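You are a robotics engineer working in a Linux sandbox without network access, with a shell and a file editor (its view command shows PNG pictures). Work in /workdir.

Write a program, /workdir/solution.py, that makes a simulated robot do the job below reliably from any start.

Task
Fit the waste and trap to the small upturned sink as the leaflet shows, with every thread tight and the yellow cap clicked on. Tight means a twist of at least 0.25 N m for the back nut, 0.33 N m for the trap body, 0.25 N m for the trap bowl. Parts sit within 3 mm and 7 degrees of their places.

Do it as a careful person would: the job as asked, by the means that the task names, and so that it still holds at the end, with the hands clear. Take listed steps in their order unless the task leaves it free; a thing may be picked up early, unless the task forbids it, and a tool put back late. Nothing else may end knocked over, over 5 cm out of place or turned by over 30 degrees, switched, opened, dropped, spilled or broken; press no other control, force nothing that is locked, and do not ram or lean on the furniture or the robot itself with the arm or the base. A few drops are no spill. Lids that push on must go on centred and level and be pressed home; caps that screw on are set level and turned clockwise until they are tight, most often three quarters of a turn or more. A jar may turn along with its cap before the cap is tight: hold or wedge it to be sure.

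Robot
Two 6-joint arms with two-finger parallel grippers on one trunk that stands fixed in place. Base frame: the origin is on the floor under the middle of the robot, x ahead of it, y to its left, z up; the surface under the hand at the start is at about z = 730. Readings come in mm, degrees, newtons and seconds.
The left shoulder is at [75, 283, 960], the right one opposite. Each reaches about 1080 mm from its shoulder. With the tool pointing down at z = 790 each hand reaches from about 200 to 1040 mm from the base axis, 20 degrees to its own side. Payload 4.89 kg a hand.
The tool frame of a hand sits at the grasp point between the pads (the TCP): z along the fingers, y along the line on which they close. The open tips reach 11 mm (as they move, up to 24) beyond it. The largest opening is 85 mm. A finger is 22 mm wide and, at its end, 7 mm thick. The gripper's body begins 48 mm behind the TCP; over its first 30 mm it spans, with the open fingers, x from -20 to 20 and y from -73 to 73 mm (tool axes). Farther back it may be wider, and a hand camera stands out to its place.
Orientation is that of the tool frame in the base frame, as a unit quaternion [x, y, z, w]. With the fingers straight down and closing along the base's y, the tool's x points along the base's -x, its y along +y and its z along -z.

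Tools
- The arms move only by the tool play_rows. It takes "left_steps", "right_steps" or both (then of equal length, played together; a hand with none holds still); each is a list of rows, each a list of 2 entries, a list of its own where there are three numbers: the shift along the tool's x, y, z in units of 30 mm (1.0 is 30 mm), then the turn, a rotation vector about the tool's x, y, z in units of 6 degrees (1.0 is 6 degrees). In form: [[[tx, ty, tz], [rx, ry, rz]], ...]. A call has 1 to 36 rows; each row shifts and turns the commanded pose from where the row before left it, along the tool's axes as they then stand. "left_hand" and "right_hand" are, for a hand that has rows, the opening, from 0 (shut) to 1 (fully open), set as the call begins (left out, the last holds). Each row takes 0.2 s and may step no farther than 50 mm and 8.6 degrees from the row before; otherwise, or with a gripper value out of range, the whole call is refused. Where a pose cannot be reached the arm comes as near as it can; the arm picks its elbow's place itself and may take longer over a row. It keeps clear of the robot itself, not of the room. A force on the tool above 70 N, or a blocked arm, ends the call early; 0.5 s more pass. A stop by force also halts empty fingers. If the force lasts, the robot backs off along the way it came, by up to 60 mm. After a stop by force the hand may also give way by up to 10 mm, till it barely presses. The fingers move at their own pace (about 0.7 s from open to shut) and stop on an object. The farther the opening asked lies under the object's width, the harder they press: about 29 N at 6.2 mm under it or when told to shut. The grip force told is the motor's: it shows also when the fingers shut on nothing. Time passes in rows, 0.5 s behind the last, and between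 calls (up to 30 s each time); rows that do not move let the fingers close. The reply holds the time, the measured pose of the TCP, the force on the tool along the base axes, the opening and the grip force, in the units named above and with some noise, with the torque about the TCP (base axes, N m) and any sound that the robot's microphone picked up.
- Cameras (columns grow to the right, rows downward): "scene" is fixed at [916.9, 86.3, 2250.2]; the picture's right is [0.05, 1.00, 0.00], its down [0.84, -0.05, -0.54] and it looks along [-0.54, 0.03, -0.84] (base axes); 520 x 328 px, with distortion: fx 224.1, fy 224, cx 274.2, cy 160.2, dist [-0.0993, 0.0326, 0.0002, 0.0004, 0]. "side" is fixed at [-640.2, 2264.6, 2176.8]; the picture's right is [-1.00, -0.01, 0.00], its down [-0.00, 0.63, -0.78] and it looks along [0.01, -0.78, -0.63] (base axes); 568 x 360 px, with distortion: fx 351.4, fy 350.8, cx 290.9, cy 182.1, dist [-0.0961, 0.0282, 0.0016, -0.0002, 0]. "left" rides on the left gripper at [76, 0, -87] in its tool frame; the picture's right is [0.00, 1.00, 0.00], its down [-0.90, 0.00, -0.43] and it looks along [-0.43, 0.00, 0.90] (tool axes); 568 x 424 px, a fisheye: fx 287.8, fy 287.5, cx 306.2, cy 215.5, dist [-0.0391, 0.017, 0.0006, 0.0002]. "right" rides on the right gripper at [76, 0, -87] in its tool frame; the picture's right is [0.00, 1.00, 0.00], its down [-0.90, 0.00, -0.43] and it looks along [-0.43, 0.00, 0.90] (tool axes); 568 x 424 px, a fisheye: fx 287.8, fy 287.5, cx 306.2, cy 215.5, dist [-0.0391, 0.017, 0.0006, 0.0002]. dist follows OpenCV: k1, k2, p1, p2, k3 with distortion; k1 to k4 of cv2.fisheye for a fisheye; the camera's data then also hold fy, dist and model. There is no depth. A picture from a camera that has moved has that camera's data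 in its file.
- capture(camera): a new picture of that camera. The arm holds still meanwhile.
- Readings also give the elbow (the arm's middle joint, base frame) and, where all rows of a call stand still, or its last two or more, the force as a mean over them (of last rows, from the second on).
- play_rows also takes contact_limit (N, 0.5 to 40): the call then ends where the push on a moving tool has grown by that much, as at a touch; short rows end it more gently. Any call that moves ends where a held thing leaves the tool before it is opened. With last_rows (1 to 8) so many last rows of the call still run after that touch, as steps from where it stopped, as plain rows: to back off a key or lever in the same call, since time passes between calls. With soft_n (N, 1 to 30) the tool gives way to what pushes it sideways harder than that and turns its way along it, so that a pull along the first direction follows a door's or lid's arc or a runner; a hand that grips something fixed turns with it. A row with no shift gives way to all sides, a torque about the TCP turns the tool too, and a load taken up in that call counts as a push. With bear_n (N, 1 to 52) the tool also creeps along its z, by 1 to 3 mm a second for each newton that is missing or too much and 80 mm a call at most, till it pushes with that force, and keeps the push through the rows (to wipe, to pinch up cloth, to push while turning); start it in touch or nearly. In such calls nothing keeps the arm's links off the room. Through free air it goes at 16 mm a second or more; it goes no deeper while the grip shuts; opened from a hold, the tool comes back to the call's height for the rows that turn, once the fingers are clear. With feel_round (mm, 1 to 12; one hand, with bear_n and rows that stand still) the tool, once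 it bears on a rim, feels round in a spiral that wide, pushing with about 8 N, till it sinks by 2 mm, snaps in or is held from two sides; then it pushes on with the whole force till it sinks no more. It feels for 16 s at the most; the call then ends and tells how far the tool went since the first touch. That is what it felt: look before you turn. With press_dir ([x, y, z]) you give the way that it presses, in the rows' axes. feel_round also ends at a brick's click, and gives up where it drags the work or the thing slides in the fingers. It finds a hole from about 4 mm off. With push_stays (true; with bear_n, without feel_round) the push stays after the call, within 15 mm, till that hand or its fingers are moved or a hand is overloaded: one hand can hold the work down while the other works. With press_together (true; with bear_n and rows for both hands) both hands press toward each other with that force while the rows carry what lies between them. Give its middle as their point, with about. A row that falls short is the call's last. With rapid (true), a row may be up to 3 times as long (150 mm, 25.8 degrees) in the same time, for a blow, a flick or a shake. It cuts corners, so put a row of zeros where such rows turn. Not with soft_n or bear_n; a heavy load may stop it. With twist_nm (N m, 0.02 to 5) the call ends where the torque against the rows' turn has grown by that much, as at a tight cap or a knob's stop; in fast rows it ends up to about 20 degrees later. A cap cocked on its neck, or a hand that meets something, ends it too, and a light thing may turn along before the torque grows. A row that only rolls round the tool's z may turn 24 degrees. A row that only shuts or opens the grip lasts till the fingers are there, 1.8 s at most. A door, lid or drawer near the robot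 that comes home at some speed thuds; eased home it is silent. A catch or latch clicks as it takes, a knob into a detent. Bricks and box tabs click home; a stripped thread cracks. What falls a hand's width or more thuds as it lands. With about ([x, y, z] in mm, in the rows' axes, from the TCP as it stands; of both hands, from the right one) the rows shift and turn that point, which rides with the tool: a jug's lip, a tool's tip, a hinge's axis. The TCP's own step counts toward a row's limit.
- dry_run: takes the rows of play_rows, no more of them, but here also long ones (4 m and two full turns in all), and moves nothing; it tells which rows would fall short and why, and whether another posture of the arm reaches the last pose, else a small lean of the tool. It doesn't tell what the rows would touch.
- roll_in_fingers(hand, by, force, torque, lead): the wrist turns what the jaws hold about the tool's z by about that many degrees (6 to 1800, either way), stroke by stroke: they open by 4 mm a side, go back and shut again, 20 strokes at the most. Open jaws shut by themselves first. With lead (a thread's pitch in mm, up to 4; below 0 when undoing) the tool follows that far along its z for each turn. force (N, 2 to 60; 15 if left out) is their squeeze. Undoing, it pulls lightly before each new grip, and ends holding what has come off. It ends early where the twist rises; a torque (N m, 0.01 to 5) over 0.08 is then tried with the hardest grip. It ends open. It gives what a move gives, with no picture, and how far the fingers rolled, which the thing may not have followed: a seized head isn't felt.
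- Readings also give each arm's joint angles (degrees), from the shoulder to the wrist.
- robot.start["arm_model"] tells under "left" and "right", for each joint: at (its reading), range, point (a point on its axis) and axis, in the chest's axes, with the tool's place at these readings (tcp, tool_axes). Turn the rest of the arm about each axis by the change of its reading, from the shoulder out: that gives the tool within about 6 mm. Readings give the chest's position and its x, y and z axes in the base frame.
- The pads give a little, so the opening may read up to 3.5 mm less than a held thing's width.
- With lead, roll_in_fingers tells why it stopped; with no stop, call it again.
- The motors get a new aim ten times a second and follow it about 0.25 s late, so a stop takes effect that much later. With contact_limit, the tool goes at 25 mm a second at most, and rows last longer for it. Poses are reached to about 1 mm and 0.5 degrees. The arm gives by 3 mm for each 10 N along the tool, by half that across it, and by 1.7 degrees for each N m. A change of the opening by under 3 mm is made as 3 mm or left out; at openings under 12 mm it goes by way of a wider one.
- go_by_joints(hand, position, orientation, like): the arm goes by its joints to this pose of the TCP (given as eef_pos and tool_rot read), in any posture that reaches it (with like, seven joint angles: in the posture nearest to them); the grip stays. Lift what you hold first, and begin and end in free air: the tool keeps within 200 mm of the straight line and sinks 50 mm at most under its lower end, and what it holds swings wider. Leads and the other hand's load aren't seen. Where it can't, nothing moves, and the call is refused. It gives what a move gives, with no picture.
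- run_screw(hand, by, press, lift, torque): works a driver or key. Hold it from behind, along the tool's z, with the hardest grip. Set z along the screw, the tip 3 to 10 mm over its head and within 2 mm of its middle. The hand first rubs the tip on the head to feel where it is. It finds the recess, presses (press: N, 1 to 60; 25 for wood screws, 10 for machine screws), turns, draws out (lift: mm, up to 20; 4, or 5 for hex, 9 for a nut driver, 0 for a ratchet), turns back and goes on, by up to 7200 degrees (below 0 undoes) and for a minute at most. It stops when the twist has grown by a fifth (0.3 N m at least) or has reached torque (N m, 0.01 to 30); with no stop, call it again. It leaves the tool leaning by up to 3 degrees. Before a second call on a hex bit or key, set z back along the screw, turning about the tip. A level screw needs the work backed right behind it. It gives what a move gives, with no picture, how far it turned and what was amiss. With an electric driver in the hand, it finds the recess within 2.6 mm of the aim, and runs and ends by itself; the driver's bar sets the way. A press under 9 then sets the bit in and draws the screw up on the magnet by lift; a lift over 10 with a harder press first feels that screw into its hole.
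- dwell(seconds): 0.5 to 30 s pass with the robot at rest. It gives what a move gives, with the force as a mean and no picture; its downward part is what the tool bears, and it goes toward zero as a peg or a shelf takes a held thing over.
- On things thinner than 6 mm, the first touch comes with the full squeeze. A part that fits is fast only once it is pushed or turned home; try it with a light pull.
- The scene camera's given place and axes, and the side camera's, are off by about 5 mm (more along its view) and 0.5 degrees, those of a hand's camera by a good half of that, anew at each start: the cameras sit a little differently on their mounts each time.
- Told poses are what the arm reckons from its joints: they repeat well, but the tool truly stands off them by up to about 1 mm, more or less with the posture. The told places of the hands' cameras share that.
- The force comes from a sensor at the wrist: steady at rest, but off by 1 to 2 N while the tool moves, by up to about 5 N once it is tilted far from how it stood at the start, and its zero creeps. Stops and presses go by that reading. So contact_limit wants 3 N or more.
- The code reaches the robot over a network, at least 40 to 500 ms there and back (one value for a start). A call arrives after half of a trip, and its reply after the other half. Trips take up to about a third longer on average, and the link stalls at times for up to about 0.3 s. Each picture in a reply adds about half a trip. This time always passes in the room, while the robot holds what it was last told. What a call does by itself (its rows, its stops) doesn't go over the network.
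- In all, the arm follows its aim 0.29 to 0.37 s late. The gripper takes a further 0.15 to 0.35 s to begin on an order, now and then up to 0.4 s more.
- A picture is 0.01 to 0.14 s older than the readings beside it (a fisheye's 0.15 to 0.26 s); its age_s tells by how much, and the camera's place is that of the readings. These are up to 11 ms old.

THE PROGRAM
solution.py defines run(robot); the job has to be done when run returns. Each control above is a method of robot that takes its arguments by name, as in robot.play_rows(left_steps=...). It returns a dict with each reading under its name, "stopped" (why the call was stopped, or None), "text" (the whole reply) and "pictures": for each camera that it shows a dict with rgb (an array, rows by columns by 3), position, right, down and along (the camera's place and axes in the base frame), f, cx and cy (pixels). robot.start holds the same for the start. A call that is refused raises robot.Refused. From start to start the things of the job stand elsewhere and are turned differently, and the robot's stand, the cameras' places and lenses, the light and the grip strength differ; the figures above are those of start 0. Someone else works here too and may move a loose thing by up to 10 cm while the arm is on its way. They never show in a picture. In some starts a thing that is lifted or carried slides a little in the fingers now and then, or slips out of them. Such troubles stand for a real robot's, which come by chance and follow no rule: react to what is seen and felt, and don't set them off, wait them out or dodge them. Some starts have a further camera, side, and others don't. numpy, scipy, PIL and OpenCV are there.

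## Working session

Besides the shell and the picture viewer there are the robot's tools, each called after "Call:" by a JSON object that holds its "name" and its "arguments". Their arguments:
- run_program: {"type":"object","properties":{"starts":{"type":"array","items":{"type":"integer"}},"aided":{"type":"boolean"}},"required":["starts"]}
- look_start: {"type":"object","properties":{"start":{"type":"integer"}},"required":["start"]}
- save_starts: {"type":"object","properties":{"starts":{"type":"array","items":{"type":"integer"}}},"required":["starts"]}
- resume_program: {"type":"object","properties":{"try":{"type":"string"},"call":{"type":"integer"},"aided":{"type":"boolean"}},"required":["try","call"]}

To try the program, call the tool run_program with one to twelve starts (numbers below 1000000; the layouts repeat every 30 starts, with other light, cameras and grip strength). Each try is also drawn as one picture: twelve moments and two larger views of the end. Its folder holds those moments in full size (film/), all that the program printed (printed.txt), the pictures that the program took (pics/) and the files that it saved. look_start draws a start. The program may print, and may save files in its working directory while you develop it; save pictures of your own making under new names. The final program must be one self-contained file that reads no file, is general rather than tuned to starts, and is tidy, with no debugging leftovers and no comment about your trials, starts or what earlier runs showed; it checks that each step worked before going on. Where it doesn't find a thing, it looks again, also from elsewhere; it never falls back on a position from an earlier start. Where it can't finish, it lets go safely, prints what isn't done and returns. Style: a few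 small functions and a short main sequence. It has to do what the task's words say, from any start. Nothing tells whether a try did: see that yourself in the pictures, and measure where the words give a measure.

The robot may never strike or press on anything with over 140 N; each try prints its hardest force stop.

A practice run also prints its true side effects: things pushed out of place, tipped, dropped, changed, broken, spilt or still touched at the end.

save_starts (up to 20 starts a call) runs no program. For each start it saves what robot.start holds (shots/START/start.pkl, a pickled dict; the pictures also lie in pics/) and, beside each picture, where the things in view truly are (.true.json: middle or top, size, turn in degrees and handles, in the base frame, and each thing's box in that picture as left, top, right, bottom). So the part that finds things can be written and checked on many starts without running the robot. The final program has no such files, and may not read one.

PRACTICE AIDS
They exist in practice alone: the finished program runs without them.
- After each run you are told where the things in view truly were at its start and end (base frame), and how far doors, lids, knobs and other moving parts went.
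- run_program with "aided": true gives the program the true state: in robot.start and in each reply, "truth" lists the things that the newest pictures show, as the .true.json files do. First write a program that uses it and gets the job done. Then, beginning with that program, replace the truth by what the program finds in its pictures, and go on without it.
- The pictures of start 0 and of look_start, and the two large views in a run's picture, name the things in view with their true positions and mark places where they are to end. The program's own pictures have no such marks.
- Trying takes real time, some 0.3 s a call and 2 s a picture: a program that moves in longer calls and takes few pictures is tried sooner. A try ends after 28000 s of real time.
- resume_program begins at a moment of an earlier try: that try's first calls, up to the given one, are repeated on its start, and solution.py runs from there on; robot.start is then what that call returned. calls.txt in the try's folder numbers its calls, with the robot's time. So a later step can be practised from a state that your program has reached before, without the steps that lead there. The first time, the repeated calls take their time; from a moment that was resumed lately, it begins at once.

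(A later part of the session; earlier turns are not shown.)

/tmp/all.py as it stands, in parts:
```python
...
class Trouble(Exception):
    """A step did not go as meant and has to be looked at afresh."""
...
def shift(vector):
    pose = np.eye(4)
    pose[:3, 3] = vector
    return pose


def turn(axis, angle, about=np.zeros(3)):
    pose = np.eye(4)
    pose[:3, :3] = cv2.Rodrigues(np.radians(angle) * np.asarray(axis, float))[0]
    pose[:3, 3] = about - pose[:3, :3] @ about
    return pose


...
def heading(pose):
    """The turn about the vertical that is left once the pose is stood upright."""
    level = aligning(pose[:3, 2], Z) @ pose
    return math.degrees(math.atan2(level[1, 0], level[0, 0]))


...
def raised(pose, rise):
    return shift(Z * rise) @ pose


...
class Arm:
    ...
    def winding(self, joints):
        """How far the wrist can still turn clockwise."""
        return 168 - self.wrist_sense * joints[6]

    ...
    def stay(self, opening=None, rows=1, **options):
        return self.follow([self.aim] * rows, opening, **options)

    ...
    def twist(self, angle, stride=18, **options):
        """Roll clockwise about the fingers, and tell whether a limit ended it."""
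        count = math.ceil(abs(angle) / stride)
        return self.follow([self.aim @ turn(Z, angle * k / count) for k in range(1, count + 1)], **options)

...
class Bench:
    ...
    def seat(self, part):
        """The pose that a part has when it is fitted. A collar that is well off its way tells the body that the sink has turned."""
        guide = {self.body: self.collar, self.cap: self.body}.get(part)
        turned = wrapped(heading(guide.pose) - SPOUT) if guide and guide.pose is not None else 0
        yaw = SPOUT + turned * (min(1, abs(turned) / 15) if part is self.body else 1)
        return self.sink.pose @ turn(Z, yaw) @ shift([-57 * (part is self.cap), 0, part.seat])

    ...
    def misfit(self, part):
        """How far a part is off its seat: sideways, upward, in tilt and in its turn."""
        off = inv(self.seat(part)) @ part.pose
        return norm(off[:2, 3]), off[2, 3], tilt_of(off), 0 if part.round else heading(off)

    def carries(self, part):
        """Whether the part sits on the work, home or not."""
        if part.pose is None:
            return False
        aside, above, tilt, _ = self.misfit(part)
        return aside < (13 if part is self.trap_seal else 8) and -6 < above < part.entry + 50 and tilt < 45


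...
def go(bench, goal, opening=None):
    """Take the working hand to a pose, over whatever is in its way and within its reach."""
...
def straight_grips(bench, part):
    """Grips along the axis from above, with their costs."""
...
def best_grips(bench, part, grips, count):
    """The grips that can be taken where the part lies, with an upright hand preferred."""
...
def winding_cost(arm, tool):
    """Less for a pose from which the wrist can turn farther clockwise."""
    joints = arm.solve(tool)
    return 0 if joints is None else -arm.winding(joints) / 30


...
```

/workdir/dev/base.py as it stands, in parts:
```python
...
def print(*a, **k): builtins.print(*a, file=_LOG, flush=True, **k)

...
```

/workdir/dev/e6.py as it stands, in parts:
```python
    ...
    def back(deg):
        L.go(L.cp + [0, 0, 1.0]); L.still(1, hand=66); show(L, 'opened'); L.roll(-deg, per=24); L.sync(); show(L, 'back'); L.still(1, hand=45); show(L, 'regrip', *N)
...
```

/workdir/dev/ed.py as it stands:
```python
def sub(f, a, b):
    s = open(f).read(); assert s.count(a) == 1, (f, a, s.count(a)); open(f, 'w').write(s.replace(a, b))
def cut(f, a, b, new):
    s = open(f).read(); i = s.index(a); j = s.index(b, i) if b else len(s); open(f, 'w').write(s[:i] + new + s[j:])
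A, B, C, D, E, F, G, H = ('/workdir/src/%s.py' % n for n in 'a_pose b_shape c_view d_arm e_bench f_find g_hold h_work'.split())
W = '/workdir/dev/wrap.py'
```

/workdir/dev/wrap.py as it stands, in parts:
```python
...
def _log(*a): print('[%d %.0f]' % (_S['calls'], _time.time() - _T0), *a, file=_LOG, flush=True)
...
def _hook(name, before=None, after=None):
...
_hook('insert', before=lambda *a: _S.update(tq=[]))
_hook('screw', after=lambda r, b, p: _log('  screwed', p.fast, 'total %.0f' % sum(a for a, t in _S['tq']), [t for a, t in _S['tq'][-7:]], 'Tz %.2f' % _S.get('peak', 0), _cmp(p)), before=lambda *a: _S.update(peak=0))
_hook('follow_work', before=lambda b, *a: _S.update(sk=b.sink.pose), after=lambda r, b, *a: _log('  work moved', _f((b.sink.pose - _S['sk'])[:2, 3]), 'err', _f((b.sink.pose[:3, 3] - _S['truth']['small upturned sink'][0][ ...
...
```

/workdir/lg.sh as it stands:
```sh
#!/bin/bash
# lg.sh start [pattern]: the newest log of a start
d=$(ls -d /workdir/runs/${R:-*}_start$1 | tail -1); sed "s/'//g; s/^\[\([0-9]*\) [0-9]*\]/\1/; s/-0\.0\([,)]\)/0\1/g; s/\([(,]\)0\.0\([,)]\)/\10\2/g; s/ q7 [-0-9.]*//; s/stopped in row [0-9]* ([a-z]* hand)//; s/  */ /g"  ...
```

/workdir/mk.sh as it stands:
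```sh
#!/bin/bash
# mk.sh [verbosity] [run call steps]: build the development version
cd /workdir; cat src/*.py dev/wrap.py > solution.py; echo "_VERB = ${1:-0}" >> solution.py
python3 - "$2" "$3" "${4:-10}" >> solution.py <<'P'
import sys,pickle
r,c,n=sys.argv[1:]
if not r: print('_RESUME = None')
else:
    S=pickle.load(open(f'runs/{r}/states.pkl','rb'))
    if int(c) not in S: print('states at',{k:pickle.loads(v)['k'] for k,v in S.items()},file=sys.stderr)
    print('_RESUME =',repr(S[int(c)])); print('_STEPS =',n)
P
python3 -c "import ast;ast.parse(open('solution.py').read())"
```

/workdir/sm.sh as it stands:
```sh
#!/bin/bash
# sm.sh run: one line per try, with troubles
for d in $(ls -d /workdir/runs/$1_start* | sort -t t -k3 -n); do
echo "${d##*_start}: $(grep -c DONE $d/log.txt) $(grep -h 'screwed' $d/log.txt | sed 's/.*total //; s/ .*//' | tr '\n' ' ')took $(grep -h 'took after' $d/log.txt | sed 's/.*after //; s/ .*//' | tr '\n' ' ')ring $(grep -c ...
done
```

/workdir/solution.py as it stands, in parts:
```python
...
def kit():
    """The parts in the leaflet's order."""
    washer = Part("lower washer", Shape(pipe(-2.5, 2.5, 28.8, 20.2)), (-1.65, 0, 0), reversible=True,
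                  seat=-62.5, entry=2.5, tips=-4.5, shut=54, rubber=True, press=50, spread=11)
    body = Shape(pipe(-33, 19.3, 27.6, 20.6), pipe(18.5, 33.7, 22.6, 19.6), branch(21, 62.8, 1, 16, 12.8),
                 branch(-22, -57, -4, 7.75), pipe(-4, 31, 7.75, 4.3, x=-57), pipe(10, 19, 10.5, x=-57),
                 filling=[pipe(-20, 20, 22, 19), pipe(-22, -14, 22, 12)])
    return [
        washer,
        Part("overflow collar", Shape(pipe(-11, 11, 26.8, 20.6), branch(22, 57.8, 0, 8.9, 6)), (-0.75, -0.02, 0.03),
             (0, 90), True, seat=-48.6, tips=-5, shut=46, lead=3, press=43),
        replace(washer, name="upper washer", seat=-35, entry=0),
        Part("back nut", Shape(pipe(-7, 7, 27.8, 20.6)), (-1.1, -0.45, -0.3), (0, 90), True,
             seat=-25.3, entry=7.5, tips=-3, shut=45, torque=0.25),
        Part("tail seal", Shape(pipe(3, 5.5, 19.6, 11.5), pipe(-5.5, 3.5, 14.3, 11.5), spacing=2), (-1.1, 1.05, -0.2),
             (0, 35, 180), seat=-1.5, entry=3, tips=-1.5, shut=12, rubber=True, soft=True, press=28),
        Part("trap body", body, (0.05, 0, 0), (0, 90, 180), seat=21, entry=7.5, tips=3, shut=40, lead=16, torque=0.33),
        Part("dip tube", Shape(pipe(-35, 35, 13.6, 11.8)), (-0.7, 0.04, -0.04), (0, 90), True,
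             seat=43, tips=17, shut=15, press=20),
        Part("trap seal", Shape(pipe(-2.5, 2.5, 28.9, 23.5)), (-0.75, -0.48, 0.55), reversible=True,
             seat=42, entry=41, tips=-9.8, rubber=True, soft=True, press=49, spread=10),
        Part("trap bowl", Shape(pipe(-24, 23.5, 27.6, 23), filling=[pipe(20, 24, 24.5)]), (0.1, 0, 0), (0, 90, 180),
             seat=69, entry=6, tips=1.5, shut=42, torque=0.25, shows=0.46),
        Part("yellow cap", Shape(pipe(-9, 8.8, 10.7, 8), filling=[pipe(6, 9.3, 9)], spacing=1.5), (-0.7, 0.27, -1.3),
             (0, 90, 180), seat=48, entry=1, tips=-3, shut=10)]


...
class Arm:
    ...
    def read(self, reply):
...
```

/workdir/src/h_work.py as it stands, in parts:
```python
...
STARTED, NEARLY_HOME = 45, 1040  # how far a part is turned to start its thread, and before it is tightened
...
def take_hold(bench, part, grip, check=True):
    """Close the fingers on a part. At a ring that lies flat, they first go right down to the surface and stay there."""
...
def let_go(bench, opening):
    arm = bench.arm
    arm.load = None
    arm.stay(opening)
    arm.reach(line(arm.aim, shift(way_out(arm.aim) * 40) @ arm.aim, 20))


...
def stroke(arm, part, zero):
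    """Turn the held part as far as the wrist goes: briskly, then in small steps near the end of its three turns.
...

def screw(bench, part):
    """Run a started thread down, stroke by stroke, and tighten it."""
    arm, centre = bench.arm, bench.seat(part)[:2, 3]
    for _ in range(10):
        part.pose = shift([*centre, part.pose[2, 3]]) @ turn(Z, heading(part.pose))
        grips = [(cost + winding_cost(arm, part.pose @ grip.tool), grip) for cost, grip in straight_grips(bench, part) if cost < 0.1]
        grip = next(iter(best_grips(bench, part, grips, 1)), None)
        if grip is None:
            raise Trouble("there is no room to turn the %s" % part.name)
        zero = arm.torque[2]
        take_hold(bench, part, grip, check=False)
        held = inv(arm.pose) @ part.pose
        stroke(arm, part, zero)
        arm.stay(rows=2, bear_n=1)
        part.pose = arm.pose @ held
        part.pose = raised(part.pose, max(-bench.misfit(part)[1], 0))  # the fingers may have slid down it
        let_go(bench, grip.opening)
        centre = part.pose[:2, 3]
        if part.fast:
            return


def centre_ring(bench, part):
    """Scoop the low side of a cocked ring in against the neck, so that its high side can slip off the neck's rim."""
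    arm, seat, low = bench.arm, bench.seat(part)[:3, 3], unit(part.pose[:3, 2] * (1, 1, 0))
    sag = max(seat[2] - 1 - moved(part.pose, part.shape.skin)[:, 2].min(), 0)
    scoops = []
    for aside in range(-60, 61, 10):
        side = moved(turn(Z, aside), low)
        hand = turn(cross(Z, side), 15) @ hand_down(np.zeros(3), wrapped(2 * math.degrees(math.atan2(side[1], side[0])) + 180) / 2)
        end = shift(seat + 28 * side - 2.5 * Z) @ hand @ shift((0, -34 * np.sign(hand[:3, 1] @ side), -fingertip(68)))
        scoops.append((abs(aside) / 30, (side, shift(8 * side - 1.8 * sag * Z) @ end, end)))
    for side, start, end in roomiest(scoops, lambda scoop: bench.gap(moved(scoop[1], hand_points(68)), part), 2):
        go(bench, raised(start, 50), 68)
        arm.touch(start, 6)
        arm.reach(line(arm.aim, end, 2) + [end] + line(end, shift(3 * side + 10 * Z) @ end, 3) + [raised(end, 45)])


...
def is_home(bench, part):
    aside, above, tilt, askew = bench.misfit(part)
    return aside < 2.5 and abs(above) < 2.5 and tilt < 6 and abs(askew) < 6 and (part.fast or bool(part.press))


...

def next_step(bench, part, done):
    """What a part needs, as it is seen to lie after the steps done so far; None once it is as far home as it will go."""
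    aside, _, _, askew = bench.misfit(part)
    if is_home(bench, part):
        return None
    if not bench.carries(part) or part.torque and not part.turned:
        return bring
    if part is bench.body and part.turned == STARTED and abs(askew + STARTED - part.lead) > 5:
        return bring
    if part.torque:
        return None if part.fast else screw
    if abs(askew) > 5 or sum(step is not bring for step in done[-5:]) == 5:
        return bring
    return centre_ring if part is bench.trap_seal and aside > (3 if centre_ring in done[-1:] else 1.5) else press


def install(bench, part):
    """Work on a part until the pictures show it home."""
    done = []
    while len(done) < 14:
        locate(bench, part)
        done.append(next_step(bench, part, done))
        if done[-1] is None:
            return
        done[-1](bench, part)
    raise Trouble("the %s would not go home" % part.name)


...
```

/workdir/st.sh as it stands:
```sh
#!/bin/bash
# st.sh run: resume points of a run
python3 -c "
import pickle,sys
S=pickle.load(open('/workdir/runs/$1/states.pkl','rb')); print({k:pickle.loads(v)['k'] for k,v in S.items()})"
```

Call:
{"name": "run_program", "arguments": {"starts": [158,160,163,164,165,166,168,169,171,172,173,174]}}

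```text
start 158: the program ran to its end; ended at 1398 s after 683 calls; force stops 0; side effects: none; picture: runs/093_start158/film.png
truly, at the start (base frame, mm): rubber washer middle [520.0, 220.0, 751.0], turned -90.0 degrees; overflow collar middle [625.0, 265.0, 751.0], turned 164.0 degrees; rubber washer middle [520.0, 305.0, 751.0], turned -90.0 degrees; tail seal middle [739.0, 224.0, 745.0], turned -113.0 degrees; dip tube middle [710.0, -275.0, 775.0], turned -23.0 degrees; trap seal middle [720.0, -150.0, 751.0], turned -90.0 degrees; back nut middle [639.0, 358.0, 746.0], turned -176.0 degrees; trap body middle [455.0, -257.0, 763.0], turned 69.0 degrees; trap bowl middle [650.0, -284.0, 764.0], turned 2.0 degrees; blanking cap middle [655.0, -205.0, 749.0], turned -103.0 degrees; small upturned sink middle [620.0, 35.0, 811.0], turned -90.0 degrees
truly, at the end (base frame, mm): rubber washer middle [619.0, 36.0, 847.0], turned 163.0 degrees; overflow collar middle [620.0, 19.0, 834.0], turned -88.0 degrees; rubber washer middle [619.0, 35.0, 820.0], turned -113.0 degrees; tail seal middle [619.0, 36.0, 880.0], turned -125.0 degrees; dip tube middle [619.0, 36.0, 925.0], turned -23.0 degrees; trap seal middle [619.0, 36.0, 924.0], turned 114.0 degrees; back nut middle [619.0, 36.0, 857.0], turned 39.0 degrees; trap body middle [619.0, 39.0, 903.0], turned -88.0 degrees; trap bowl middle [619.0, 36.0, 951.0], turned 175.0 degrees; blanking cap middle [617.0, 94.0, 930.0], turned -162.0 degrees

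start 160: the program ran to its end; ended at 1665 s after 726 calls; force stops 0; side effects: none; picture: runs/093_start160/film.png
truly, at the start (base frame, mm): rubber washer middle [520.0, 220.0, 751.0], turned -90.0 degrees; overflow collar middle [659.0, 242.0, 751.0], turned 32.0 degrees; rubber washer middle [520.0, 305.0, 751.0], turned -90.0 degrees; tail seal middle [747.0, 215.0, 745.0], turned 154.0 degrees; dip tube middle [805.0, -359.0, 744.0], turned -106.0 degrees; trap seal middle [720.0, -150.0, 751.0], turned -90.0 degrees; back nut middle [609.0, 359.0, 746.0], turned -166.0 degrees; trap body middle [505.0, -254.0, 767.0], turned 144.0 degrees; trap bowl middle [642.0, -310.0, 759.0], turned -102.0 degrees; blanking cap middle [599.0, -166.0, 749.0], turned -77.0 degrees; small upturned sink middle [620.0, 35.0, 811.0], turned -90.0 degrees; wooden parts board middle [620.0, 35.0, 742.0], turned -90.0 degrees
truly, at the end (base frame, mm): rubber washer middle [618.0, 37.0, 847.0], turned -139.0 degrees; overflow collar middle [618.0, 21.0, 834.0], turned -90.0 degrees; rubber washer middle [618.0, 36.0, 820.0], turned -73.0 degrees; tail seal middle [617.0, 38.0, 880.0], turned 153.0 degrees; dip tube middle [617.0, 38.0, 925.0], turned 171.0 degrees; trap seal middle [618.0, 37.0, 924.0], turned -50.0 degrees; back nut middle [618.0, 37.0, 857.0], turned 53.0 degrees; trap body middle [618.0, 41.0, 903.0], turned -90.0 degrees; trap bowl middle [618.0, 37.0, 951.0], turned -7.0 degrees; blanking cap middle [618.0, 95.0, 930.0], turned -18.0 degrees

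start 163: the program ran to its end; ended at 1527 s after 703 calls; force stops 0; side effects: none; picture: runs/093_start163/film.png
truly, at the start (base frame, mm): rubber washer middle [320.0, 170.0, 751.0], turned -90.0 degrees; overflow collar middle [431.0, 170.0, 751.0], turned 0.0 degrees; rubber washer middle [320.0, 255.0, 751.0], turned -90.0 degrees; tail seal middle [538.0, 192.0, 745.0], turned 93.0 degrees; dip tube middle [495.0, -329.0, 775.0], turned -176.0 degrees; trap seal middle [520.0, -200.0, 751.0], turned -90.0 degrees; back nut middle [350.0, 339.0, 737.0], turned 163.0 degrees; trap body middle [321.0, -345.0, 765.0], turned 150.0 degrees; trap bowl middle [315.0, -200.0, 764.0], turned -94.0 degrees; blanking cap middle [590.0, -113.0, 741.0], turned 96.0 degrees; waste leaflet middle [745.0, -41.0, 863.0], turned -95.0 degrees; small upturned sink middle [420.0, -15.0, 811.0], turned -90.0 degrees; wooden parts board middle [420.0, -15.0, 742.0], turned -90.0 degrees
truly, at the end (base frame, mm): rubber washer middle [421.0, -8.0, 820.0], turned -74.0 degrees; overflow collar middle [421.0, -24.0, 834.0], turned -89.0 degrees; rubber washer middle [421.0, -8.0, 847.0], turned -30.0 degrees; tail seal middle [421.0, -9.0, 880.0], turned 94.0 degrees; dip tube middle [421.0, -9.0, 925.0], turned -179.0 degrees; trap seal middle [421.0, -8.0, 924.0], turned 46.0 degrees; back nut middle [421.0, -8.0, 857.0], turned -159.0 degrees; trap body middle [421.0, -5.0, 903.0], turned -89.0 degrees; trap bowl middle [421.0, -8.0, 951.0], turned 94.0 degrees; blanking cap middle [420.0, 50.0, 930.0], turned 122.0 degrees

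start 164: the program ran to its end; ended at 1518 s after 683 calls; force stops 0; side effects: none; picture: runs/093_start164/film.png
truly, at the start (base frame, mm): rubber washer middle [470.0, 120.0, 751.0], turned -90.0 degrees; overflow collar middle [638.0, 161.0, 751.0], turned -95.0 degrees; rubber washer middle [470.0, 205.0, 751.0], turned -90.0 degrees; tail seal middle [709.0, 161.0, 745.0], turned -11.0 degrees; dip tube middle [688.0, -417.0, 765.0], turned 104.0 degrees; trap seal middle [670.0, -250.0, 751.0], turned -90.0 degrees; back nut middle [489.0, 283.0, 737.0], turned -67.0 degrees; trap body middle [470.0, -289.0, 773.0], turned -90.0 degrees; trap bowl middle [598.0, -281.0, 764.0], turned -84.0 degrees; blanking cap middle [453.0, -423.0, 739.0], turned 171.0 degrees; small upturned sink middle [570.0, -65.0, 811.0], turned -90.0 degrees; waste leaflet middle [875.0, -106.0, 863.0], turned -99.0 degrees; wooden parts board middle [570.0, -65.0, 742.0], turned -90.0 degrees
truly, at the end (base frame, mm): rubber washer middle [575.0, -64.0, 847.0], turned -21.0 degrees; overflow collar middle [575.0, -80.0, 834.0], turned -92.0 degrees; rubber washer middle [575.0, -64.0, 820.0], turned -70.0 degrees; tail seal middle [575.0, -64.0, 880.0], turned -14.0 degrees; dip tube middle [575.0, -64.0, 925.0], turned 103.0 degrees; trap seal middle [575.0, -64.0, 924.0], turned -108.0 degrees; back nut middle [575.0, -64.0, 857.0], turned 144.0 degrees; trap body middle [575.0, -61.0, 903.0], turned -90.0 degrees; trap bowl middle [575.0, -64.0, 951.0], turned 82.0 degrees; blanking cap middle [575.0, -6.0, 930.0], turned 12.0 degrees

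start 165: the program ran to its end; ended at 1726 s after 739 calls; force stops 0; side effects: none; picture: runs/093_start165/film.png
truly, at the start (base frame, mm): rubber washer middle [470.0, 220.0, 751.0], turned -90.0 degrees; overflow collar middle [581.0, 220.0, 751.0], turned 0.0 degrees; rubber washer middle [470.0, 305.0, 751.0], turned -90.0 degrees; tail seal middle [676.0, 223.0, 745.0], turned 93.0 degrees; dip tube middle [473.0, -347.0, 744.0], turned -2.0 degrees; trap seal middle [670.0, -150.0, 751.0], turned -90.0 degrees; back nut middle [571.0, 400.0, 737.0], turned 32.0 degrees; trap body middle [470.0, -190.0, 773.0], turned -90.0 degrees; trap bowl middle [594.0, -312.0, 759.0], turned -176.0 degrees; blanking cap middle [762.0, -196.0, 739.0], turned -91.0 degrees; small upturned sink middle [570.0, 35.0, 811.0], turned -90.0 degrees; wooden parts board middle [570.0, 35.0, 742.0], turned -90.0 degrees
truly, at the end (base frame, mm): rubber washer middle [567.0, 38.0, 820.0], turned -137.0 degrees; overflow collar middle [567.0, 22.0, 834.0], turned -89.0 degrees; rubber washer middle [567.0, 38.0, 847.0], turned -137.0 degrees; tail seal middle [566.0, 37.0, 880.0], turned 96.0 degrees; dip tube middle [567.0, 38.0, 925.0], turned 68.0 degrees; trap seal middle [566.0, 38.0, 924.0], turned 59.0 degrees; back nut middle [566.0, 38.0, 857.0], turned 114.0 degrees; trap body middle [566.0, 41.0, 903.0], turned -89.0 degrees; trap bowl middle [566.0, 38.0, 951.0], turned 99.0 degrees; blanking cap middle [565.0, 96.0, 930.0], turned -147.0 degrees

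start 166: the program ran to its end; ended at 1670 s after 701 calls; force stops 0; side effects: none; picture: runs/093_start166/film.png
truly, at the start (base frame, mm): rubber washer middle [520.0, 220.0, 751.0], turned -90.0 degrees; overflow collar middle [631.0, 220.0, 751.0], turned 0.0 degrees; rubber washer middle [520.0, 305.0, 751.0], turned -90.0 degrees; tail seal middle [763.0, 205.0, 745.0], turned -147.0 degrees; dip tube middle [586.0, -322.0, 765.0], turned -79.0 degrees; trap seal middle [720.0, -150.0, 751.0], turned -90.0 degrees; back nut middle [562.0, 399.0, 737.0], turned -103.0 degrees; trap body middle [471.0, -152.0, 766.0], turned -17.0 degrees; trap bowl middle [625.0, -150.0, 764.0], turned -90.0 degrees; blanking cap middle [675.0, -321.0, 739.0], turned -170.0 degrees; small upturned sink middle [620.0, 35.0, 811.0], turned -90.0 degrees; wooden parts board middle [620.0, 35.0, 742.0], turned -90.0 degrees
truly, at the end (base frame, mm): rubber washer middle [624.0, 37.0, 820.0], turned -79.0 degrees; overflow collar middle [624.0, 22.0, 834.0], turned -92.0 degrees; rubber washer middle [624.0, 37.0, 847.0], turned -80.0 degrees; tail seal middle [624.0, 37.0, 880.0], turned -146.0 degrees; dip tube middle [623.0, 38.0, 925.0], turned -89.0 degrees; trap seal middle [623.0, 37.0, 924.0], turned 152.0 degrees; back nut middle [624.0, 37.0, 857.0], turned 82.0 degrees; trap body middle [624.0, 41.0, 903.0], turned -91.0 degrees; trap bowl middle [624.0, 37.0, 951.0], turned 99.0 degrees; blanking cap middle [624.0, 95.0, 930.0], turned 72.0 degrees

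start 168: the program ran to its end; ended at 1724 s after 669 calls; force stops 0; side effects: none; picture: runs/093_start168/film.png
truly, at the start (base frame, mm): rubber washer middle [520.0, 170.0, 751.0], turned -90.0 degrees; overflow collar middle [646.0, 168.0, 751.0], turned 0.0 degrees; rubber washer middle [520.0, 255.0, 751.0], turned -90.0 degrees; tail seal middle [725.0, 169.0, 745.0], turned -99.0 degrees; dip tube middle [643.0, -373.0, 765.0], turned 142.0 degrees; trap seal middle [720.0, -200.0, 751.0], turned -90.0 degrees; back nut middle [568.0, 335.0, 737.0], turned -7.0 degrees; trap body middle [520.0, -240.0, 773.0], turned -90.0 degrees; trap bowl middle [562.0, -360.0, 759.0], turned -21.0 degrees; blanking cap middle [619.0, -240.0, 749.0], turned 99.0 degrees; small upturned sink middle [620.0, -15.0, 811.0], turned -90.0 degrees; wooden parts board middle [620.0, -15.0, 742.0], turned -90.0 degrees
truly, at the end (base frame, mm): rubber washer middle [624.0, -10.0, 820.0], turned -92.0 degrees; overflow collar middle [625.0, -25.0, 834.0], turned -90.0 degrees; rubber washer middle [624.0, -9.0, 847.0], turned -49.0 degrees; tail seal middle [624.0, -10.0, 880.0], turned -99.0 degrees; dip tube middle [625.0, -10.0, 925.0], turned 140.0 degrees; trap seal middle [624.0, -9.0, 924.0], turned -166.0 degrees; back nut middle [625.0, -9.0, 857.0], turned -165.0 degrees; trap body middle [625.0, -6.0, 903.0], turned -89.0 degrees; trap bowl middle [625.0, -9.0, 951.0], turned 47.0 degrees; blanking cap middle [623.0, 49.0, 930.0], turned 40.0 degrees

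start 169: the program ran to its end; ended at 1450 s after 674 calls; force stops 0; side effects: none; picture: runs/093_start169/film.png
truly, at the start (base frame, mm): rubber washer middle [320.0, 220.0, 751.0], turned -90.0 degrees; overflow collar middle [431.0, 220.0, 751.0], turned 0.0 degrees; rubber washer middle [320.0, 305.0, 751.0], turned -90.0 degrees; tail seal middle [556.0, 247.0, 745.0], turned -147.0 degrees; dip tube middle [473.0, -233.0, 775.0], turned 89.0 degrees; trap seal middle [520.0, -150.0, 751.0], turned -90.0 degrees; back nut middle [348.0, 394.0, 737.0], turned 143.0 degrees; trap body middle [269.0, -206.0, 766.0], turned -88.0 degrees; trap bowl middle [585.0, -241.0, 761.0], turned -167.0 degrees; blanking cap middle [538.0, -305.0, 739.0], turned 150.0 degrees; small upturned sink middle [420.0, 35.0, 811.0], turned -90.0 degrees; waste leaflet middle [753.0, 47.0, 863.0], turned -89.0 degrees; wooden parts board middle [420.0, 35.0, 742.0], turned -90.0 degrees
truly, at the end (base frame, mm): rubber washer middle [421.0, 42.0, 820.0], turned -166.0 degrees; overflow collar middle [420.0, 26.0, 834.0], turned -91.0 degrees; rubber washer middle [420.0, 43.0, 847.0], turned -80.0 degrees; tail seal middle [421.0, 43.0, 880.0], turned -152.0 degrees; dip tube middle [420.0, 43.0, 925.0], turned 87.0 degrees; trap seal middle [420.0, 43.0, 924.0], turned -109.0 degrees; back nut middle [420.0, 43.0, 857.0], turned -156.0 degrees; trap body middle [420.0, 46.0, 903.0], turned -91.0 degrees; trap bowl middle [420.0, 43.0, 951.0], turned 14.0 degrees; blanking cap middle [421.0, 101.0, 930.0], turned -61.0 degrees

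start 171: the program ran to its end; ended at 1523 s after 712 calls; force stops 0; side effects: none; picture: runs/093_start171/film.png
truly, at the start (base frame, mm): rubber washer middle [370.0, 120.0, 751.0], turned -90.0 degrees; overflow collar middle [460.0, 168.0, 751.0], turned -18.0 degrees; rubber washer middle [370.0, 205.0, 751.0], turned -90.0 degrees; tail seal middle [581.0, 111.0, 745.0], turned -17.0 degrees; dip tube middle [407.0, -376.0, 775.0], turned -40.0 degrees; trap seal middle [570.0, -250.0, 751.0], turned -90.0 degrees; back nut middle [541.0, 277.0, 743.0], turned -142.0 degrees; trap body middle [308.0, -284.0, 764.0], turned 55.0 degrees; trap bowl middle [638.0, -339.0, 760.0], turned 168.0 degrees; blanking cap middle [474.0, -262.0, 749.0], turned 8.0 degrees; waste leaflet middle [778.0, -34.0, 863.0], turned -79.0 degrees; small upturned sink middle [470.0, -65.0, 811.0], turned -90.0 degrees
truly, at the end (base frame, mm): rubber washer middle [470.0, -64.0, 820.0], turned -29.0 degrees; overflow collar middle [471.0, -80.0, 834.0], turned -90.0 degrees; rubber washer middle [471.0, -65.0, 847.0], turned -48.0 degrees; tail seal middle [471.0, -64.0, 880.0], turned -19.0 degrees; dip tube middle [470.0, -64.0, 925.0], turned -44.0 degrees; trap seal middle [471.0, -64.0, 924.0], turned -71.0 degrees; back nut middle [470.0, -64.0, 857.0], turned -121.0 degrees; trap body middle [470.0, -61.0, 903.0], turned -90.0 degrees; trap bowl middle [470.0, -64.0, 951.0], turned -52.0 degrees; blanking cap middle [470.0, -6.0, 930.0], turned -55.0 degrees

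start 172: the program ran to its end; ended at 1520 s after 644 calls; force stops 0; side effects: none; picture: runs/093_start172/film.png
truly, at the start (base frame, mm): rubber washer middle [420.0, 220.0, 751.0], turned -90.0 degrees; overflow collar middle [531.0, 220.0, 751.0], turned 0.0 degrees; rubber washer middle [420.0, 305.0, 751.0], turned -90.0 degrees; tail seal middle [656.0, 265.0, 745.0], turned -94.0 degrees; dip tube middle [492.0, -325.0, 744.0], turned -180.0 degrees; trap seal middle [620.0, -150.0, 751.0], turned -90.0 degrees; back nut middle [583.0, 329.0, 747.0], turned 93.0 degrees; trap body middle [414.0, -186.0, 767.0], turned 83.0 degrees; trap bowl middle [525.0, -150.0, 764.0], turned -90.0 degrees; blanking cap middle [634.0, -305.0, 739.0], turned 72.0 degrees; small upturned sink middle [520.0, 35.0, 811.0], turned -90.0 degrees; wooden parts board middle [520.0, 35.0, 742.0], turned -90.0 degrees; waste leaflet middle [825.0, -33.0, 863.0], turned -99.0 degrees
truly, at the end (base frame, mm): rubber washer middle [516.0, 35.0, 820.0], turned -92.0 degrees; overflow collar middle [516.0, 19.0, 834.0], turned -89.0 degrees; rubber washer middle [516.0, 35.0, 847.0], turned -53.0 degrees; tail seal middle [516.0, 35.0, 880.0], turned -94.0 degrees; dip tube middle [515.0, 34.0, 925.0], turned 115.0 degrees; trap seal middle [516.0, 35.0, 924.0], turned 45.0 degrees; back nut middle [516.0, 34.0, 857.0], turned -141.0 degrees; trap body middle [517.0, 38.0, 903.0], turned -101.0 degrees; trap bowl middle [516.0, 34.0, 951.0], turned 101.0 degrees
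The trap body is tight, but not quite in its place.

start 173: the program ran to its end; ended at 1621 s after 720 calls; force stops 0; side effects: none; picture: runs/093_start173/film.png
truly, at the start (base frame, mm): rubber washer middle [370.0, 120.0, 751.0], turned -90.0 degrees; overflow collar middle [489.0, 128.0, 751.0], turned 134.0 degrees; rubber washer middle [370.0, 205.0, 751.0], turned -90.0 degrees; tail seal middle [600.0, 160.0, 745.0], turned -63.0 degrees; dip tube middle [534.0, -403.0, 765.0], turned 39.0 degrees; trap seal middle [570.0, -250.0, 751.0], turned -90.0 degrees; back nut middle [538.0, 265.0, 744.0], turned -162.0 degrees; trap body middle [337.0, -248.0, 766.0], turned -20.0 degrees; trap bowl middle [374.0, -367.0, 764.0], turned 11.0 degrees; blanking cap middle [602.0, -372.0, 749.0], turned -124.0 degrees; small upturned sink middle [470.0, -65.0, 811.0], turned -90.0 degrees
truly, at the end (base frame, mm): rubber washer middle [469.0, -63.0, 847.0], turned -124.0 degrees; overflow collar middle [468.0, -78.0, 834.0], turned -90.0 degrees; rubber washer middle [468.0, -63.0, 820.0], turned -47.0 degrees; tail seal middle [468.0, -62.0, 880.0], turned -60.0 degrees; dip tube middle [469.0, -63.0, 925.0], turned 38.0 degrees; trap seal middle [467.0, -63.0, 924.0], turned -108.0 degrees; back nut middle [468.0, -63.0, 857.0], turned 38.0 degrees; trap body middle [468.0, -59.0, 903.0], turned -88.0 degrees; trap bowl middle [468.0, -63.0, 951.0], turned -173.0 degrees; blanking cap middle [466.0, -5.0, 930.0], turned -172.0 degrees

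start 174: the program ran to its end; ended at 1517 s after 698 calls; force stops 0; side effects: none; picture: runs/093_start174/film.png
truly, at the start (base frame, mm): rubber washer middle [520.0, 70.0, 751.0], turned -90.0 degrees; overflow collar middle [683.0, 83.0, 751.0], turned -18.0 degrees; rubber washer middle [520.0, 155.0, 751.0], turned -90.0 degrees; tail seal middle [768.0, 84.0, 745.0], turned -17.0 degrees; dip tube middle [551.0, -315.0, 775.0], turned -159.0 degrees; trap seal middle [720.0, -300.0, 751.0], turned -90.0 degrees; back nut middle [671.0, 235.0, 737.0], turned -20.0 degrees; trap body middle [592.0, -469.0, 760.0], turned 8.0 degrees; trap bowl middle [640.0, -358.0, 764.0], turned -160.0 degrees; blanking cap middle [510.0, -456.0, 741.0], turned 174.0 degrees; small upturned sink middle [620.0, -115.0, 811.0], turned -90.0 degrees; wooden parts board middle [620.0, -115.0, 742.0], turned -90.0 degrees
truly, at the end (base frame, mm): rubber washer middle [620.0, -112.0, 847.0], turned -80.0 degrees; overflow collar middle [620.0, -128.0, 834.0], turned -91.0 degrees; rubber washer middle [620.0, -112.0, 820.0], turned -67.0 degrees; tail seal middle [620.0, -112.0, 880.0], turned -22.0 degrees; dip tube middle [620.0, -111.0, 925.0], turned -162.0 degrees; trap seal middle [620.0, -111.0, 924.0], turned 130.0 degrees; back nut middle [620.0, -111.0, 857.0], turned 15.0 degrees; trap body middle [620.0, -108.0, 903.0], turned -92.0 degrees; trap bowl middle [620.0, -111.0, 951.0], turned 8.0 degrees; blanking cap middle [622.0, -53.0, 930.0], turned -43.0 degrees
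```

```bash
cd /workdir; ./sm.sh 093
```

```text
158: 11 1088 1096 1102 took 6 6 42 ring 6 
160: 11 1090 1096 1167 took 6 6 6 ring 6 
163: 11 1090 1096 1098 took 6 6 6 ring 4 
164: 11 1094 1106 1106 took 6 6 6 ring 6 
165: 11 1090 1099 1095 took 6 6 6 ring 5 157 insert stopped in row 7 (left hand): held thing left too|
166: 12 1087 1096 1086 took 6 6 6 ring 6 116 take_hold overflow collar is no longer there w 68.9|
168: 12 1089 1097 1103 took 6 6 6 ring 8 262 take_hold tail seal is no longer there w 54.5|
169: 11 1102 1097 1097 took 6 6 6 ring 5 
171: 12 1094 1094 1094 took 6 12 6 ring 5 154 go stopped in row 5 (left hand): held thing left tool; c|
172: 11 1090 1110 1085 took 6 6 6 ring 5 
173: 12 1094 1096 1088 took 6 6 6 ring 7 535 go stopped in row 10 (right hand): held thing left tool;|
174: 11 1098 1094 1112 took 6 6 6 ring 6 
```

```bash
cd /workdir; R=093 ./lg.sh 172 '.' 140 | awk '$1>=275' | grep -v 'survey' | grep -E 'trap body|screwed|took|letting|hand|yellow|pressed|snap|TROUBLE|work moved' | awk '!(/work moved/ && $1==p) {print} {p=$1}' | grep -v 'work moved' | sed -n '1,16p;$p' ; echo ...; R=093 ./lg.sh 172 '.' 140 | tail -12
```

```text
278 examine trap body v72 0.70 (-106.3,-218.1,-112.6) t90 y100 
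289 in hand v74 w 47.2 slid (-0.1,0,-1.3) (0,-0.1,0.6) (-110.1,-219.4,-94.5) t0 y93
290 letting go (-109.9,-220.5,-108.8) t0 y93 w 47.2
298 examine trap body v77 0.62 (-105.2,-221.8,-109.0) t0 y92 
309 in hand v79 w 54.7 slid (1.5,0,0.0) (0,1.6,0.9) (-2.0,-1.2,51.1) t0 y-73
329 thread took after 6 calls
330 letting go (-1.9,0.9,29.4) t0 y-118 w 54.7
338 examine trap body v82 0.60 (-3.2,0.3,28.2) t1 y-117 mis(0,7.2,0.7,-28.4)
403 screwed True total 1110 [0.08, 0.13, 0.17, 0.26, 0.34, 0.4, 0.55] Tz 0.55 (-2.3,0.8,21.0) t1 y-101
409 examine trap body v85 0.59 (-3.1,0.8,21.0) t0 y-100 mis(0,0.0,0,-10.9)
409 == DONE trap body
426 in hand v90 w 27.5 slid (-1.2,0,0.4) (0,0,1.1) (-30.2,-280.2,-91.9) t180
427 letting go (-29.7,-280.0,-107.5) t180 w 27.5
446 in hand v95 w 27.5 slid (0,0,0) (0,0,0) (-3.4,0.6,57.4) t0
448 letting go (-3.1,1.0,42.7) t0 w 27.5
488 in hand v106 w 7.2 slid (0,0.0,0) (0,0.0,0) (-0.9,1.0,103.0) t18
643 == DONE yellow cap
...
614 == DONE trap bowl
620 examine yellow cap v132 0.68 (113.8,-340.1,-143.0) t0 
622 plan seat_goals open 36 room 8.3 tilt 0 yaw 89 -> (7,56,49) tilt 0 yaw 49 room 2.7
628 picked w 22.0 (113.8,-339.7,-118.2) t0
631 in hand v134 w 22.0 slid (-0.1,0,-0.9) (0,0,0) (7.0,55.7,74.1) t0
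633 {bear_n: 8, feel_round: 4} 2 (7.1,56.9,67.4) F (-0.1,-1.1,-0.8) Tz 0.04 w 22.0 : it sank and bears again, or is held from two sides; the
635 letting go (7.4,57.0,46.9) t0 w 22.0
643 work moved (0.1,-0.1) err collar -85.7
643 work moved (0,0.0) err collar -85.9
643 examine yellow cap v137 0.64 (6.7,56.6,48.0) t0 mis(0.5,0,0.0,0)
643 == DONE yellow cap
644 END robot time 1519.5
```

View /workdir/runs/093_start172/film.png

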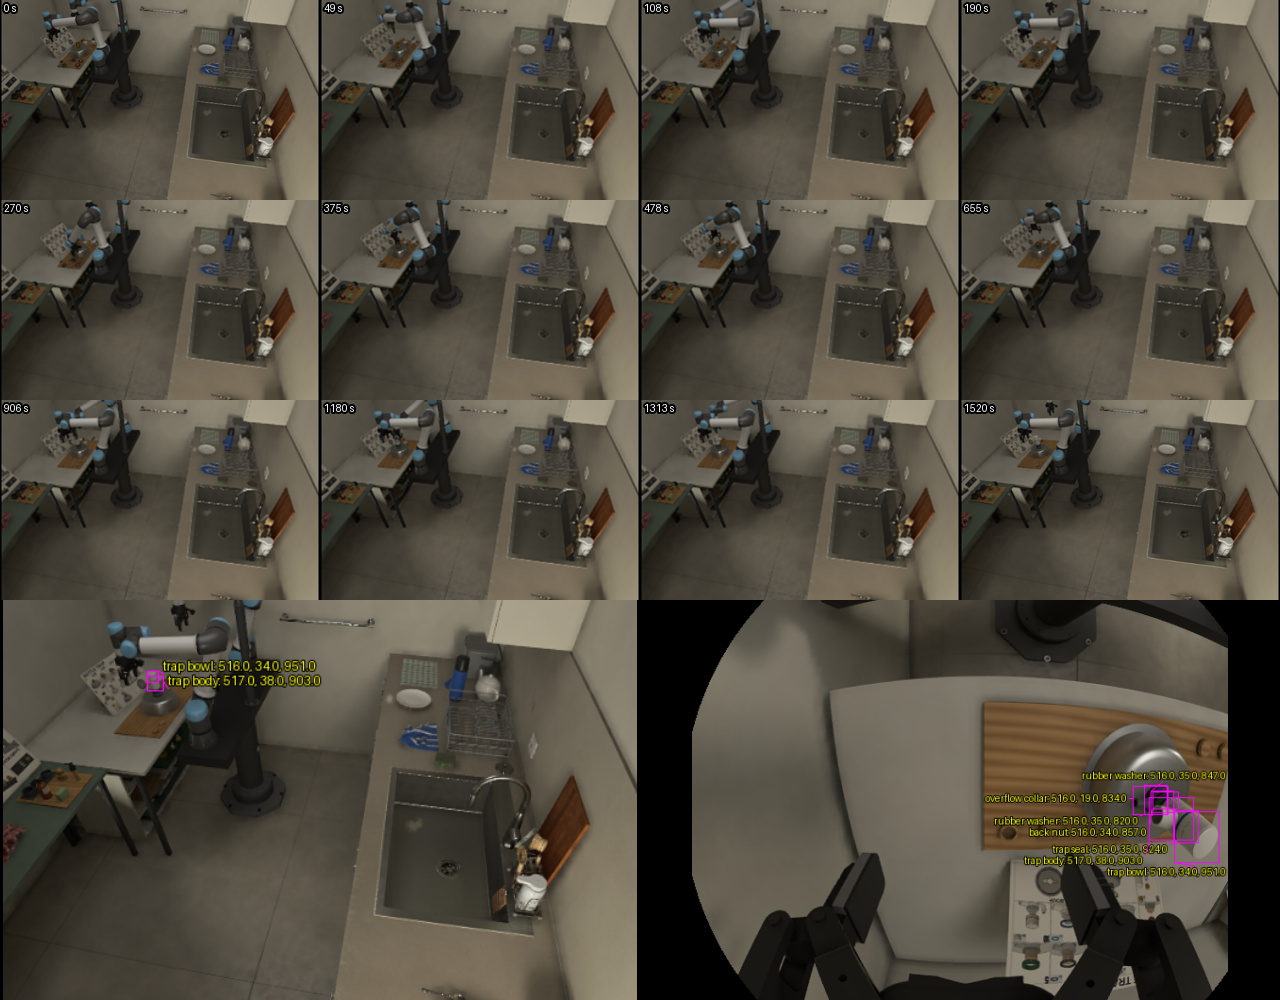

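```bash
cd /workdir/dev; python3 - <<'E'
from ed import *
cut(H,'def screw(','def centre_ring','''def back_stroke(arm, part):
    """Turn the held part back as far as the wrist goes, or till its thread is only just started."""
    if part.fast:
        arm.stay(rows=3, bear_n=24)
        arm.twist(NEARLY_HOME - 3 * 360 - part.lead, 4, bear_n=24)
    left = max(part.turned + arm.winding(arm.joints) - 334, STARTED)
    arm.twist(left - part.turned, bear_n=3)
    part.turned, part.fast = left, False


def screw(bench, part, way=1):
    """Run a started thread down, stroke by stroke, and tighten it; with a way of -1, run it back."""
    arm, centre = bench.arm, bench.seat(part)[:2, 3]
    for _ in range(10):
        part.pose = shift([*centre, part.pose[2, 3]]) @ turn(Z, heading(part.pose))
        grips = [(way * winding_cost(arm, part.pose @ grip.tool), grip) for cost, grip in straight_grips(bench, part) if cost < 0.1]
        grip = next(iter(best_grips(bench, part, grips, 1)), None)
        if grip is None:
            raise Trouble("there is no room to turn the %s" % part.name)
        zero = arm.torque[2]
        take_hold(bench, part, grip, check=False)
        held = inv(arm.pose) @ part.pose
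        if way > 0:
            stroke(arm, part, zero)
        else:
            back_stroke(arm, part)
        arm.stay(rows=2, bear_n=1)
        part.pose = arm.pose @ held
        part.pose = raised(part.pose, max(-bench.misfit(part)[1], 0))  # the fingers may have slid down it
        let_go(bench, grip.opening)
        centre = part.pose[:2, 3]
        if part.fast or part.turned == STARTED:
            return


def unscrew(bench, part):
    screw(bench, part, -1)


''')
cut(H,'def next_step','def install','''def next_turn(bench, part, done):
    """What a part on a thread needs. One that faces the wrong way, or would come to, is taken off again."""
    askew = bench.misfit(part)[3]
    if part.fast:
        return unscrew if abs(askew) > 6 and done.count(unscrew) < 2 else None
    astray = part.turned == STARTED and not part.round and abs(askew + STARTED - part.lead) > 5
    return bring if astray or not part.turned or unscrew in done[-1:] else screw


def next_step(bench, part, done):
    """What a part needs, as it is seen to lie after the steps done so far; None once it is as far home as it will go."""
    aside, _, _, askew = bench.misfit(part)
    if is_home(bench, part):
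        return None
    if not bench.carries(part):
        return bring
    if part.torque:
        return next_turn(bench, part, done)
    if abs(askew) > 5 or sum(step is not bring for step in done[-5:]) == 5:
        return bring
    return centre_ring if part is bench.trap_seal and aside > (3 if centre_ring in done[-1:] else 1.5) else press


''')
sub(W,"_hook('screw', after=lambda r, b, p: _log(","_hook('screw', after=lambda r, b, p, *a: _log(")
E
cd ..; ./st.sh 093_start172 | cut -c1-170; ./mk.sh 1 093_start172 403 1
```

```text
{57: 0, 82: 0, 88: 1, 113: 1, 119: 2, 143: 2, 149: 3, 180: 3, 240: 3, 246: 4, 265: 4, 271: 5, 292: 5, 332: 5, 403: 5, 409: 6, 429: 6, 450: 6, 456: 7, 472: 7, 491: 7, 500:
```

Call:
{"name": "resume_program", "arguments": {"try": "runs/093_start172", "call": 403, "aided": true}}

```text
start 172: the program ran to its end; ended at 1324 s after 165 calls; force stops 0; side effects: none; picture: runs/094_start172/film.png
truly, at the start (base frame, mm): rubber washer middle [420.0, 220.0, 751.0], turned -90.0 degrees; overflow collar middle [531.0, 220.0, 751.0], turned 0.0 degrees; rubber washer middle [420.0, 305.0, 751.0], turned -90.0 degrees; tail seal middle [656.0, 265.0, 745.0], turned -94.0 degrees; dip tube middle [492.0, -325.0, 744.0], turned -180.0 degrees; trap seal middle [620.0, -150.0, 751.0], turned -90.0 degrees; back nut middle [583.0, 329.0, 747.0], turned 93.0 degrees; trap body middle [414.0, -186.0, 767.0], turned 83.0 degrees; trap bowl middle [525.0, -150.0, 764.0], turned -90.0 degrees; blanking cap middle [634.0, -305.0, 739.0], turned 72.0 degrees; small upturned sink middle [520.0, 35.0, 811.0], turned -90.0 degrees; wooden parts board middle [520.0, 35.0, 742.0], turned -90.0 degrees; waste leaflet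 middle [825.0, -33.0, 863.0], turned -99.0 degrees
truly, at the end (base frame, mm): rubber washer middle [516.0, 38.0, 820.0], turned -92.0 degrees; overflow collar middle [515.0, 22.0, 834.0], turned -90.0 degrees; rubber washer middle [516.0, 38.0, 847.0], turned -53.0 degrees; tail seal middle [515.0, 38.0, 880.0], turned -94.0 degrees; dip tube middle [492.0, -325.0, 744.0], turned -180.0 degrees; trap seal middle [620.0, -150.0, 751.0], turned -90.0 degrees; back nut middle [515.0, 38.0, 857.0], turned -142.0 degrees; trap body middle [515.0, 41.0, 903.0], turned -87.0 degrees; trap bowl middle [525.0, -150.0, 764.0], turned -90.0 degrees; blanking cap middle [634.0, -305.0, 739.0], turned 72.0 degrees
The overflow collar is tight, but not quite in its place.
The dip tube is tight, but not quite in its place.
The trap seal is tight, but not quite in its place.
The dip tube is tight, but not quite in its place.
The trap bowl is tight, but not quite in its place.
The yellow cap is tight, but not quite in its place.
```

```bash
cd /workdir; R=094 ./lg.sh 172 '.' 135 | sed 's/np.int64//; s/np.float64//' > /tmp/l.txt; grep -v 'bear_n\|contact\|hold w\|bears' /tmp/l.txt | awk '!(/work moved/ && $1==p) {print} {p=$1}' | head -20; grep 'bear_n' /tmp/l.txt | head -4
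```

```text
410 work moved (0,0.6) err (-0.2,0.6) sinkyaw -91 collar -86.0 true -89
410 examine trap body v3 0.59 (-3.3,1.0,21.0) t0 y-100 err(0.1,0.4,-0.4) tt0 ty-100 mis(0,0.0,0,-11.1)
460 screwed False total -1051 [-0.08, -0.06, -0.07, -0.04, -0.06, -0.05, -0.05] Tz 0.05 (-3.8,2.7,25.9) t0 y-129 err(0.8,0.6,-1.6) tt0 
466 work moved (-2.2,1.1) err (0.4,0.9) sinkyaw -90 collar -86.2 true -89
466 examine trap body v6 0.62 (-5.4,2.0,28.2) t1 y-129 err(-0.7,-0.2,0.7) tt0 ty-130 mis(0,7.2,0.8,-40.5)
468 plan seat_goals open 70 room 8.4 tilt 1 yaw 51 -> (-5,2,28) tilt 0 yaw 107 room 8.4
475 picked w 54.7 (-4.8,1.7,52.8) t1 y-70 err(1.2,-0.1,0.3) tt1 ty-70
478 in hand v8 w 54.7 slid (-0.3,0,0.3) (0,0,1.2) (-5.5,2.0,50.4) t0 y-73 err(0.6,-0.6,0) tt1 ty-72
482 mouth (0,0.0)
489 thread took after 6 calls
490 letting go (-5.1,2.1,28.2) t0 y-118 err(0.1,0.2,0.8) tt0 ty-117 w 54.7
498 work moved (-0.3,0) err (0.5,0.8) sinkyaw -90 collar -86.0 true -88
498 examine trap body v11 0.61 (-5.7,2.0,28.3) t1 y-117 err(-0.6,0.1,0.9) tt0 ty-117 mis(0,7.3,0.8,-27.7)
561 screwed True total 1096 [0.12, 0.22, 0.29, 0.35, 0.36, 0.44, 0.67] Tz 0.67 (-3.5,3.2,21.0) t0 y-88 err(1.3,-0.3,-0.4) tt0 ty-87
567 work moved (0.8,1.8) err (0,0.5) sinkyaw -91 collar -86.4 true -90
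567 examine trap body v14 0.59 (-4.8,3.9,21.0) t0 y-87 err(-0.1,0.4,-0.4) tt0 ty-87 mis(0,0.0,0,2.6)
567 == DONE trap body
568 END robot time 1324.0
415 {bear_n: 24} 3 (-2.9,1.2,44.0) F (-3.8,-3.5,23.5) Tz 0.0 w 54.7 
416 {bear_n: 24} 14 (-3.1,1.5,39.7) F (-5.1,-5.3,23.3) Tz -0.08 w 55.3 
417 {bear_n: 3} 14 (-3.0,1.7,41.3) F (1.9,-1.5,2.2) Tz -0.06 w 55.3 
418 {bear_n: 1} 2 (-3.0,1.8,41.4) F (2.5,0.7,1.6) Tz 0.04 w 55.3 
```

```bash
cd /workdir/dev; python3 - <<'E'
from ed import *
sub(B,"lead=16, torque=0.33","lead=15, torque=0.33")
E
cd ..; cat src/*.py > solution.py; cp solution.py final_095.py; python3 -c "
import ast,re; s=open('solution.py').read(); ast.parse(s); L=s.splitlines(); print(len(L),max(map(len,L)), re.findall(r'_log|_VERB|truth|pickle|open\(',s))"
cat > chk.sh <<'E'
#!/bin/bash
# chk.sh run: what each try printed
for d in $(ls -d /workdir/runs/$1_start* | sort -t t -k3 -n); do echo "${d##*_start}: $(cat $d/printed.txt | tr '\n' ' ' | cut -c1-200)"; done
E
chmod +x chk.sh
```

```text
1544 134 []
```

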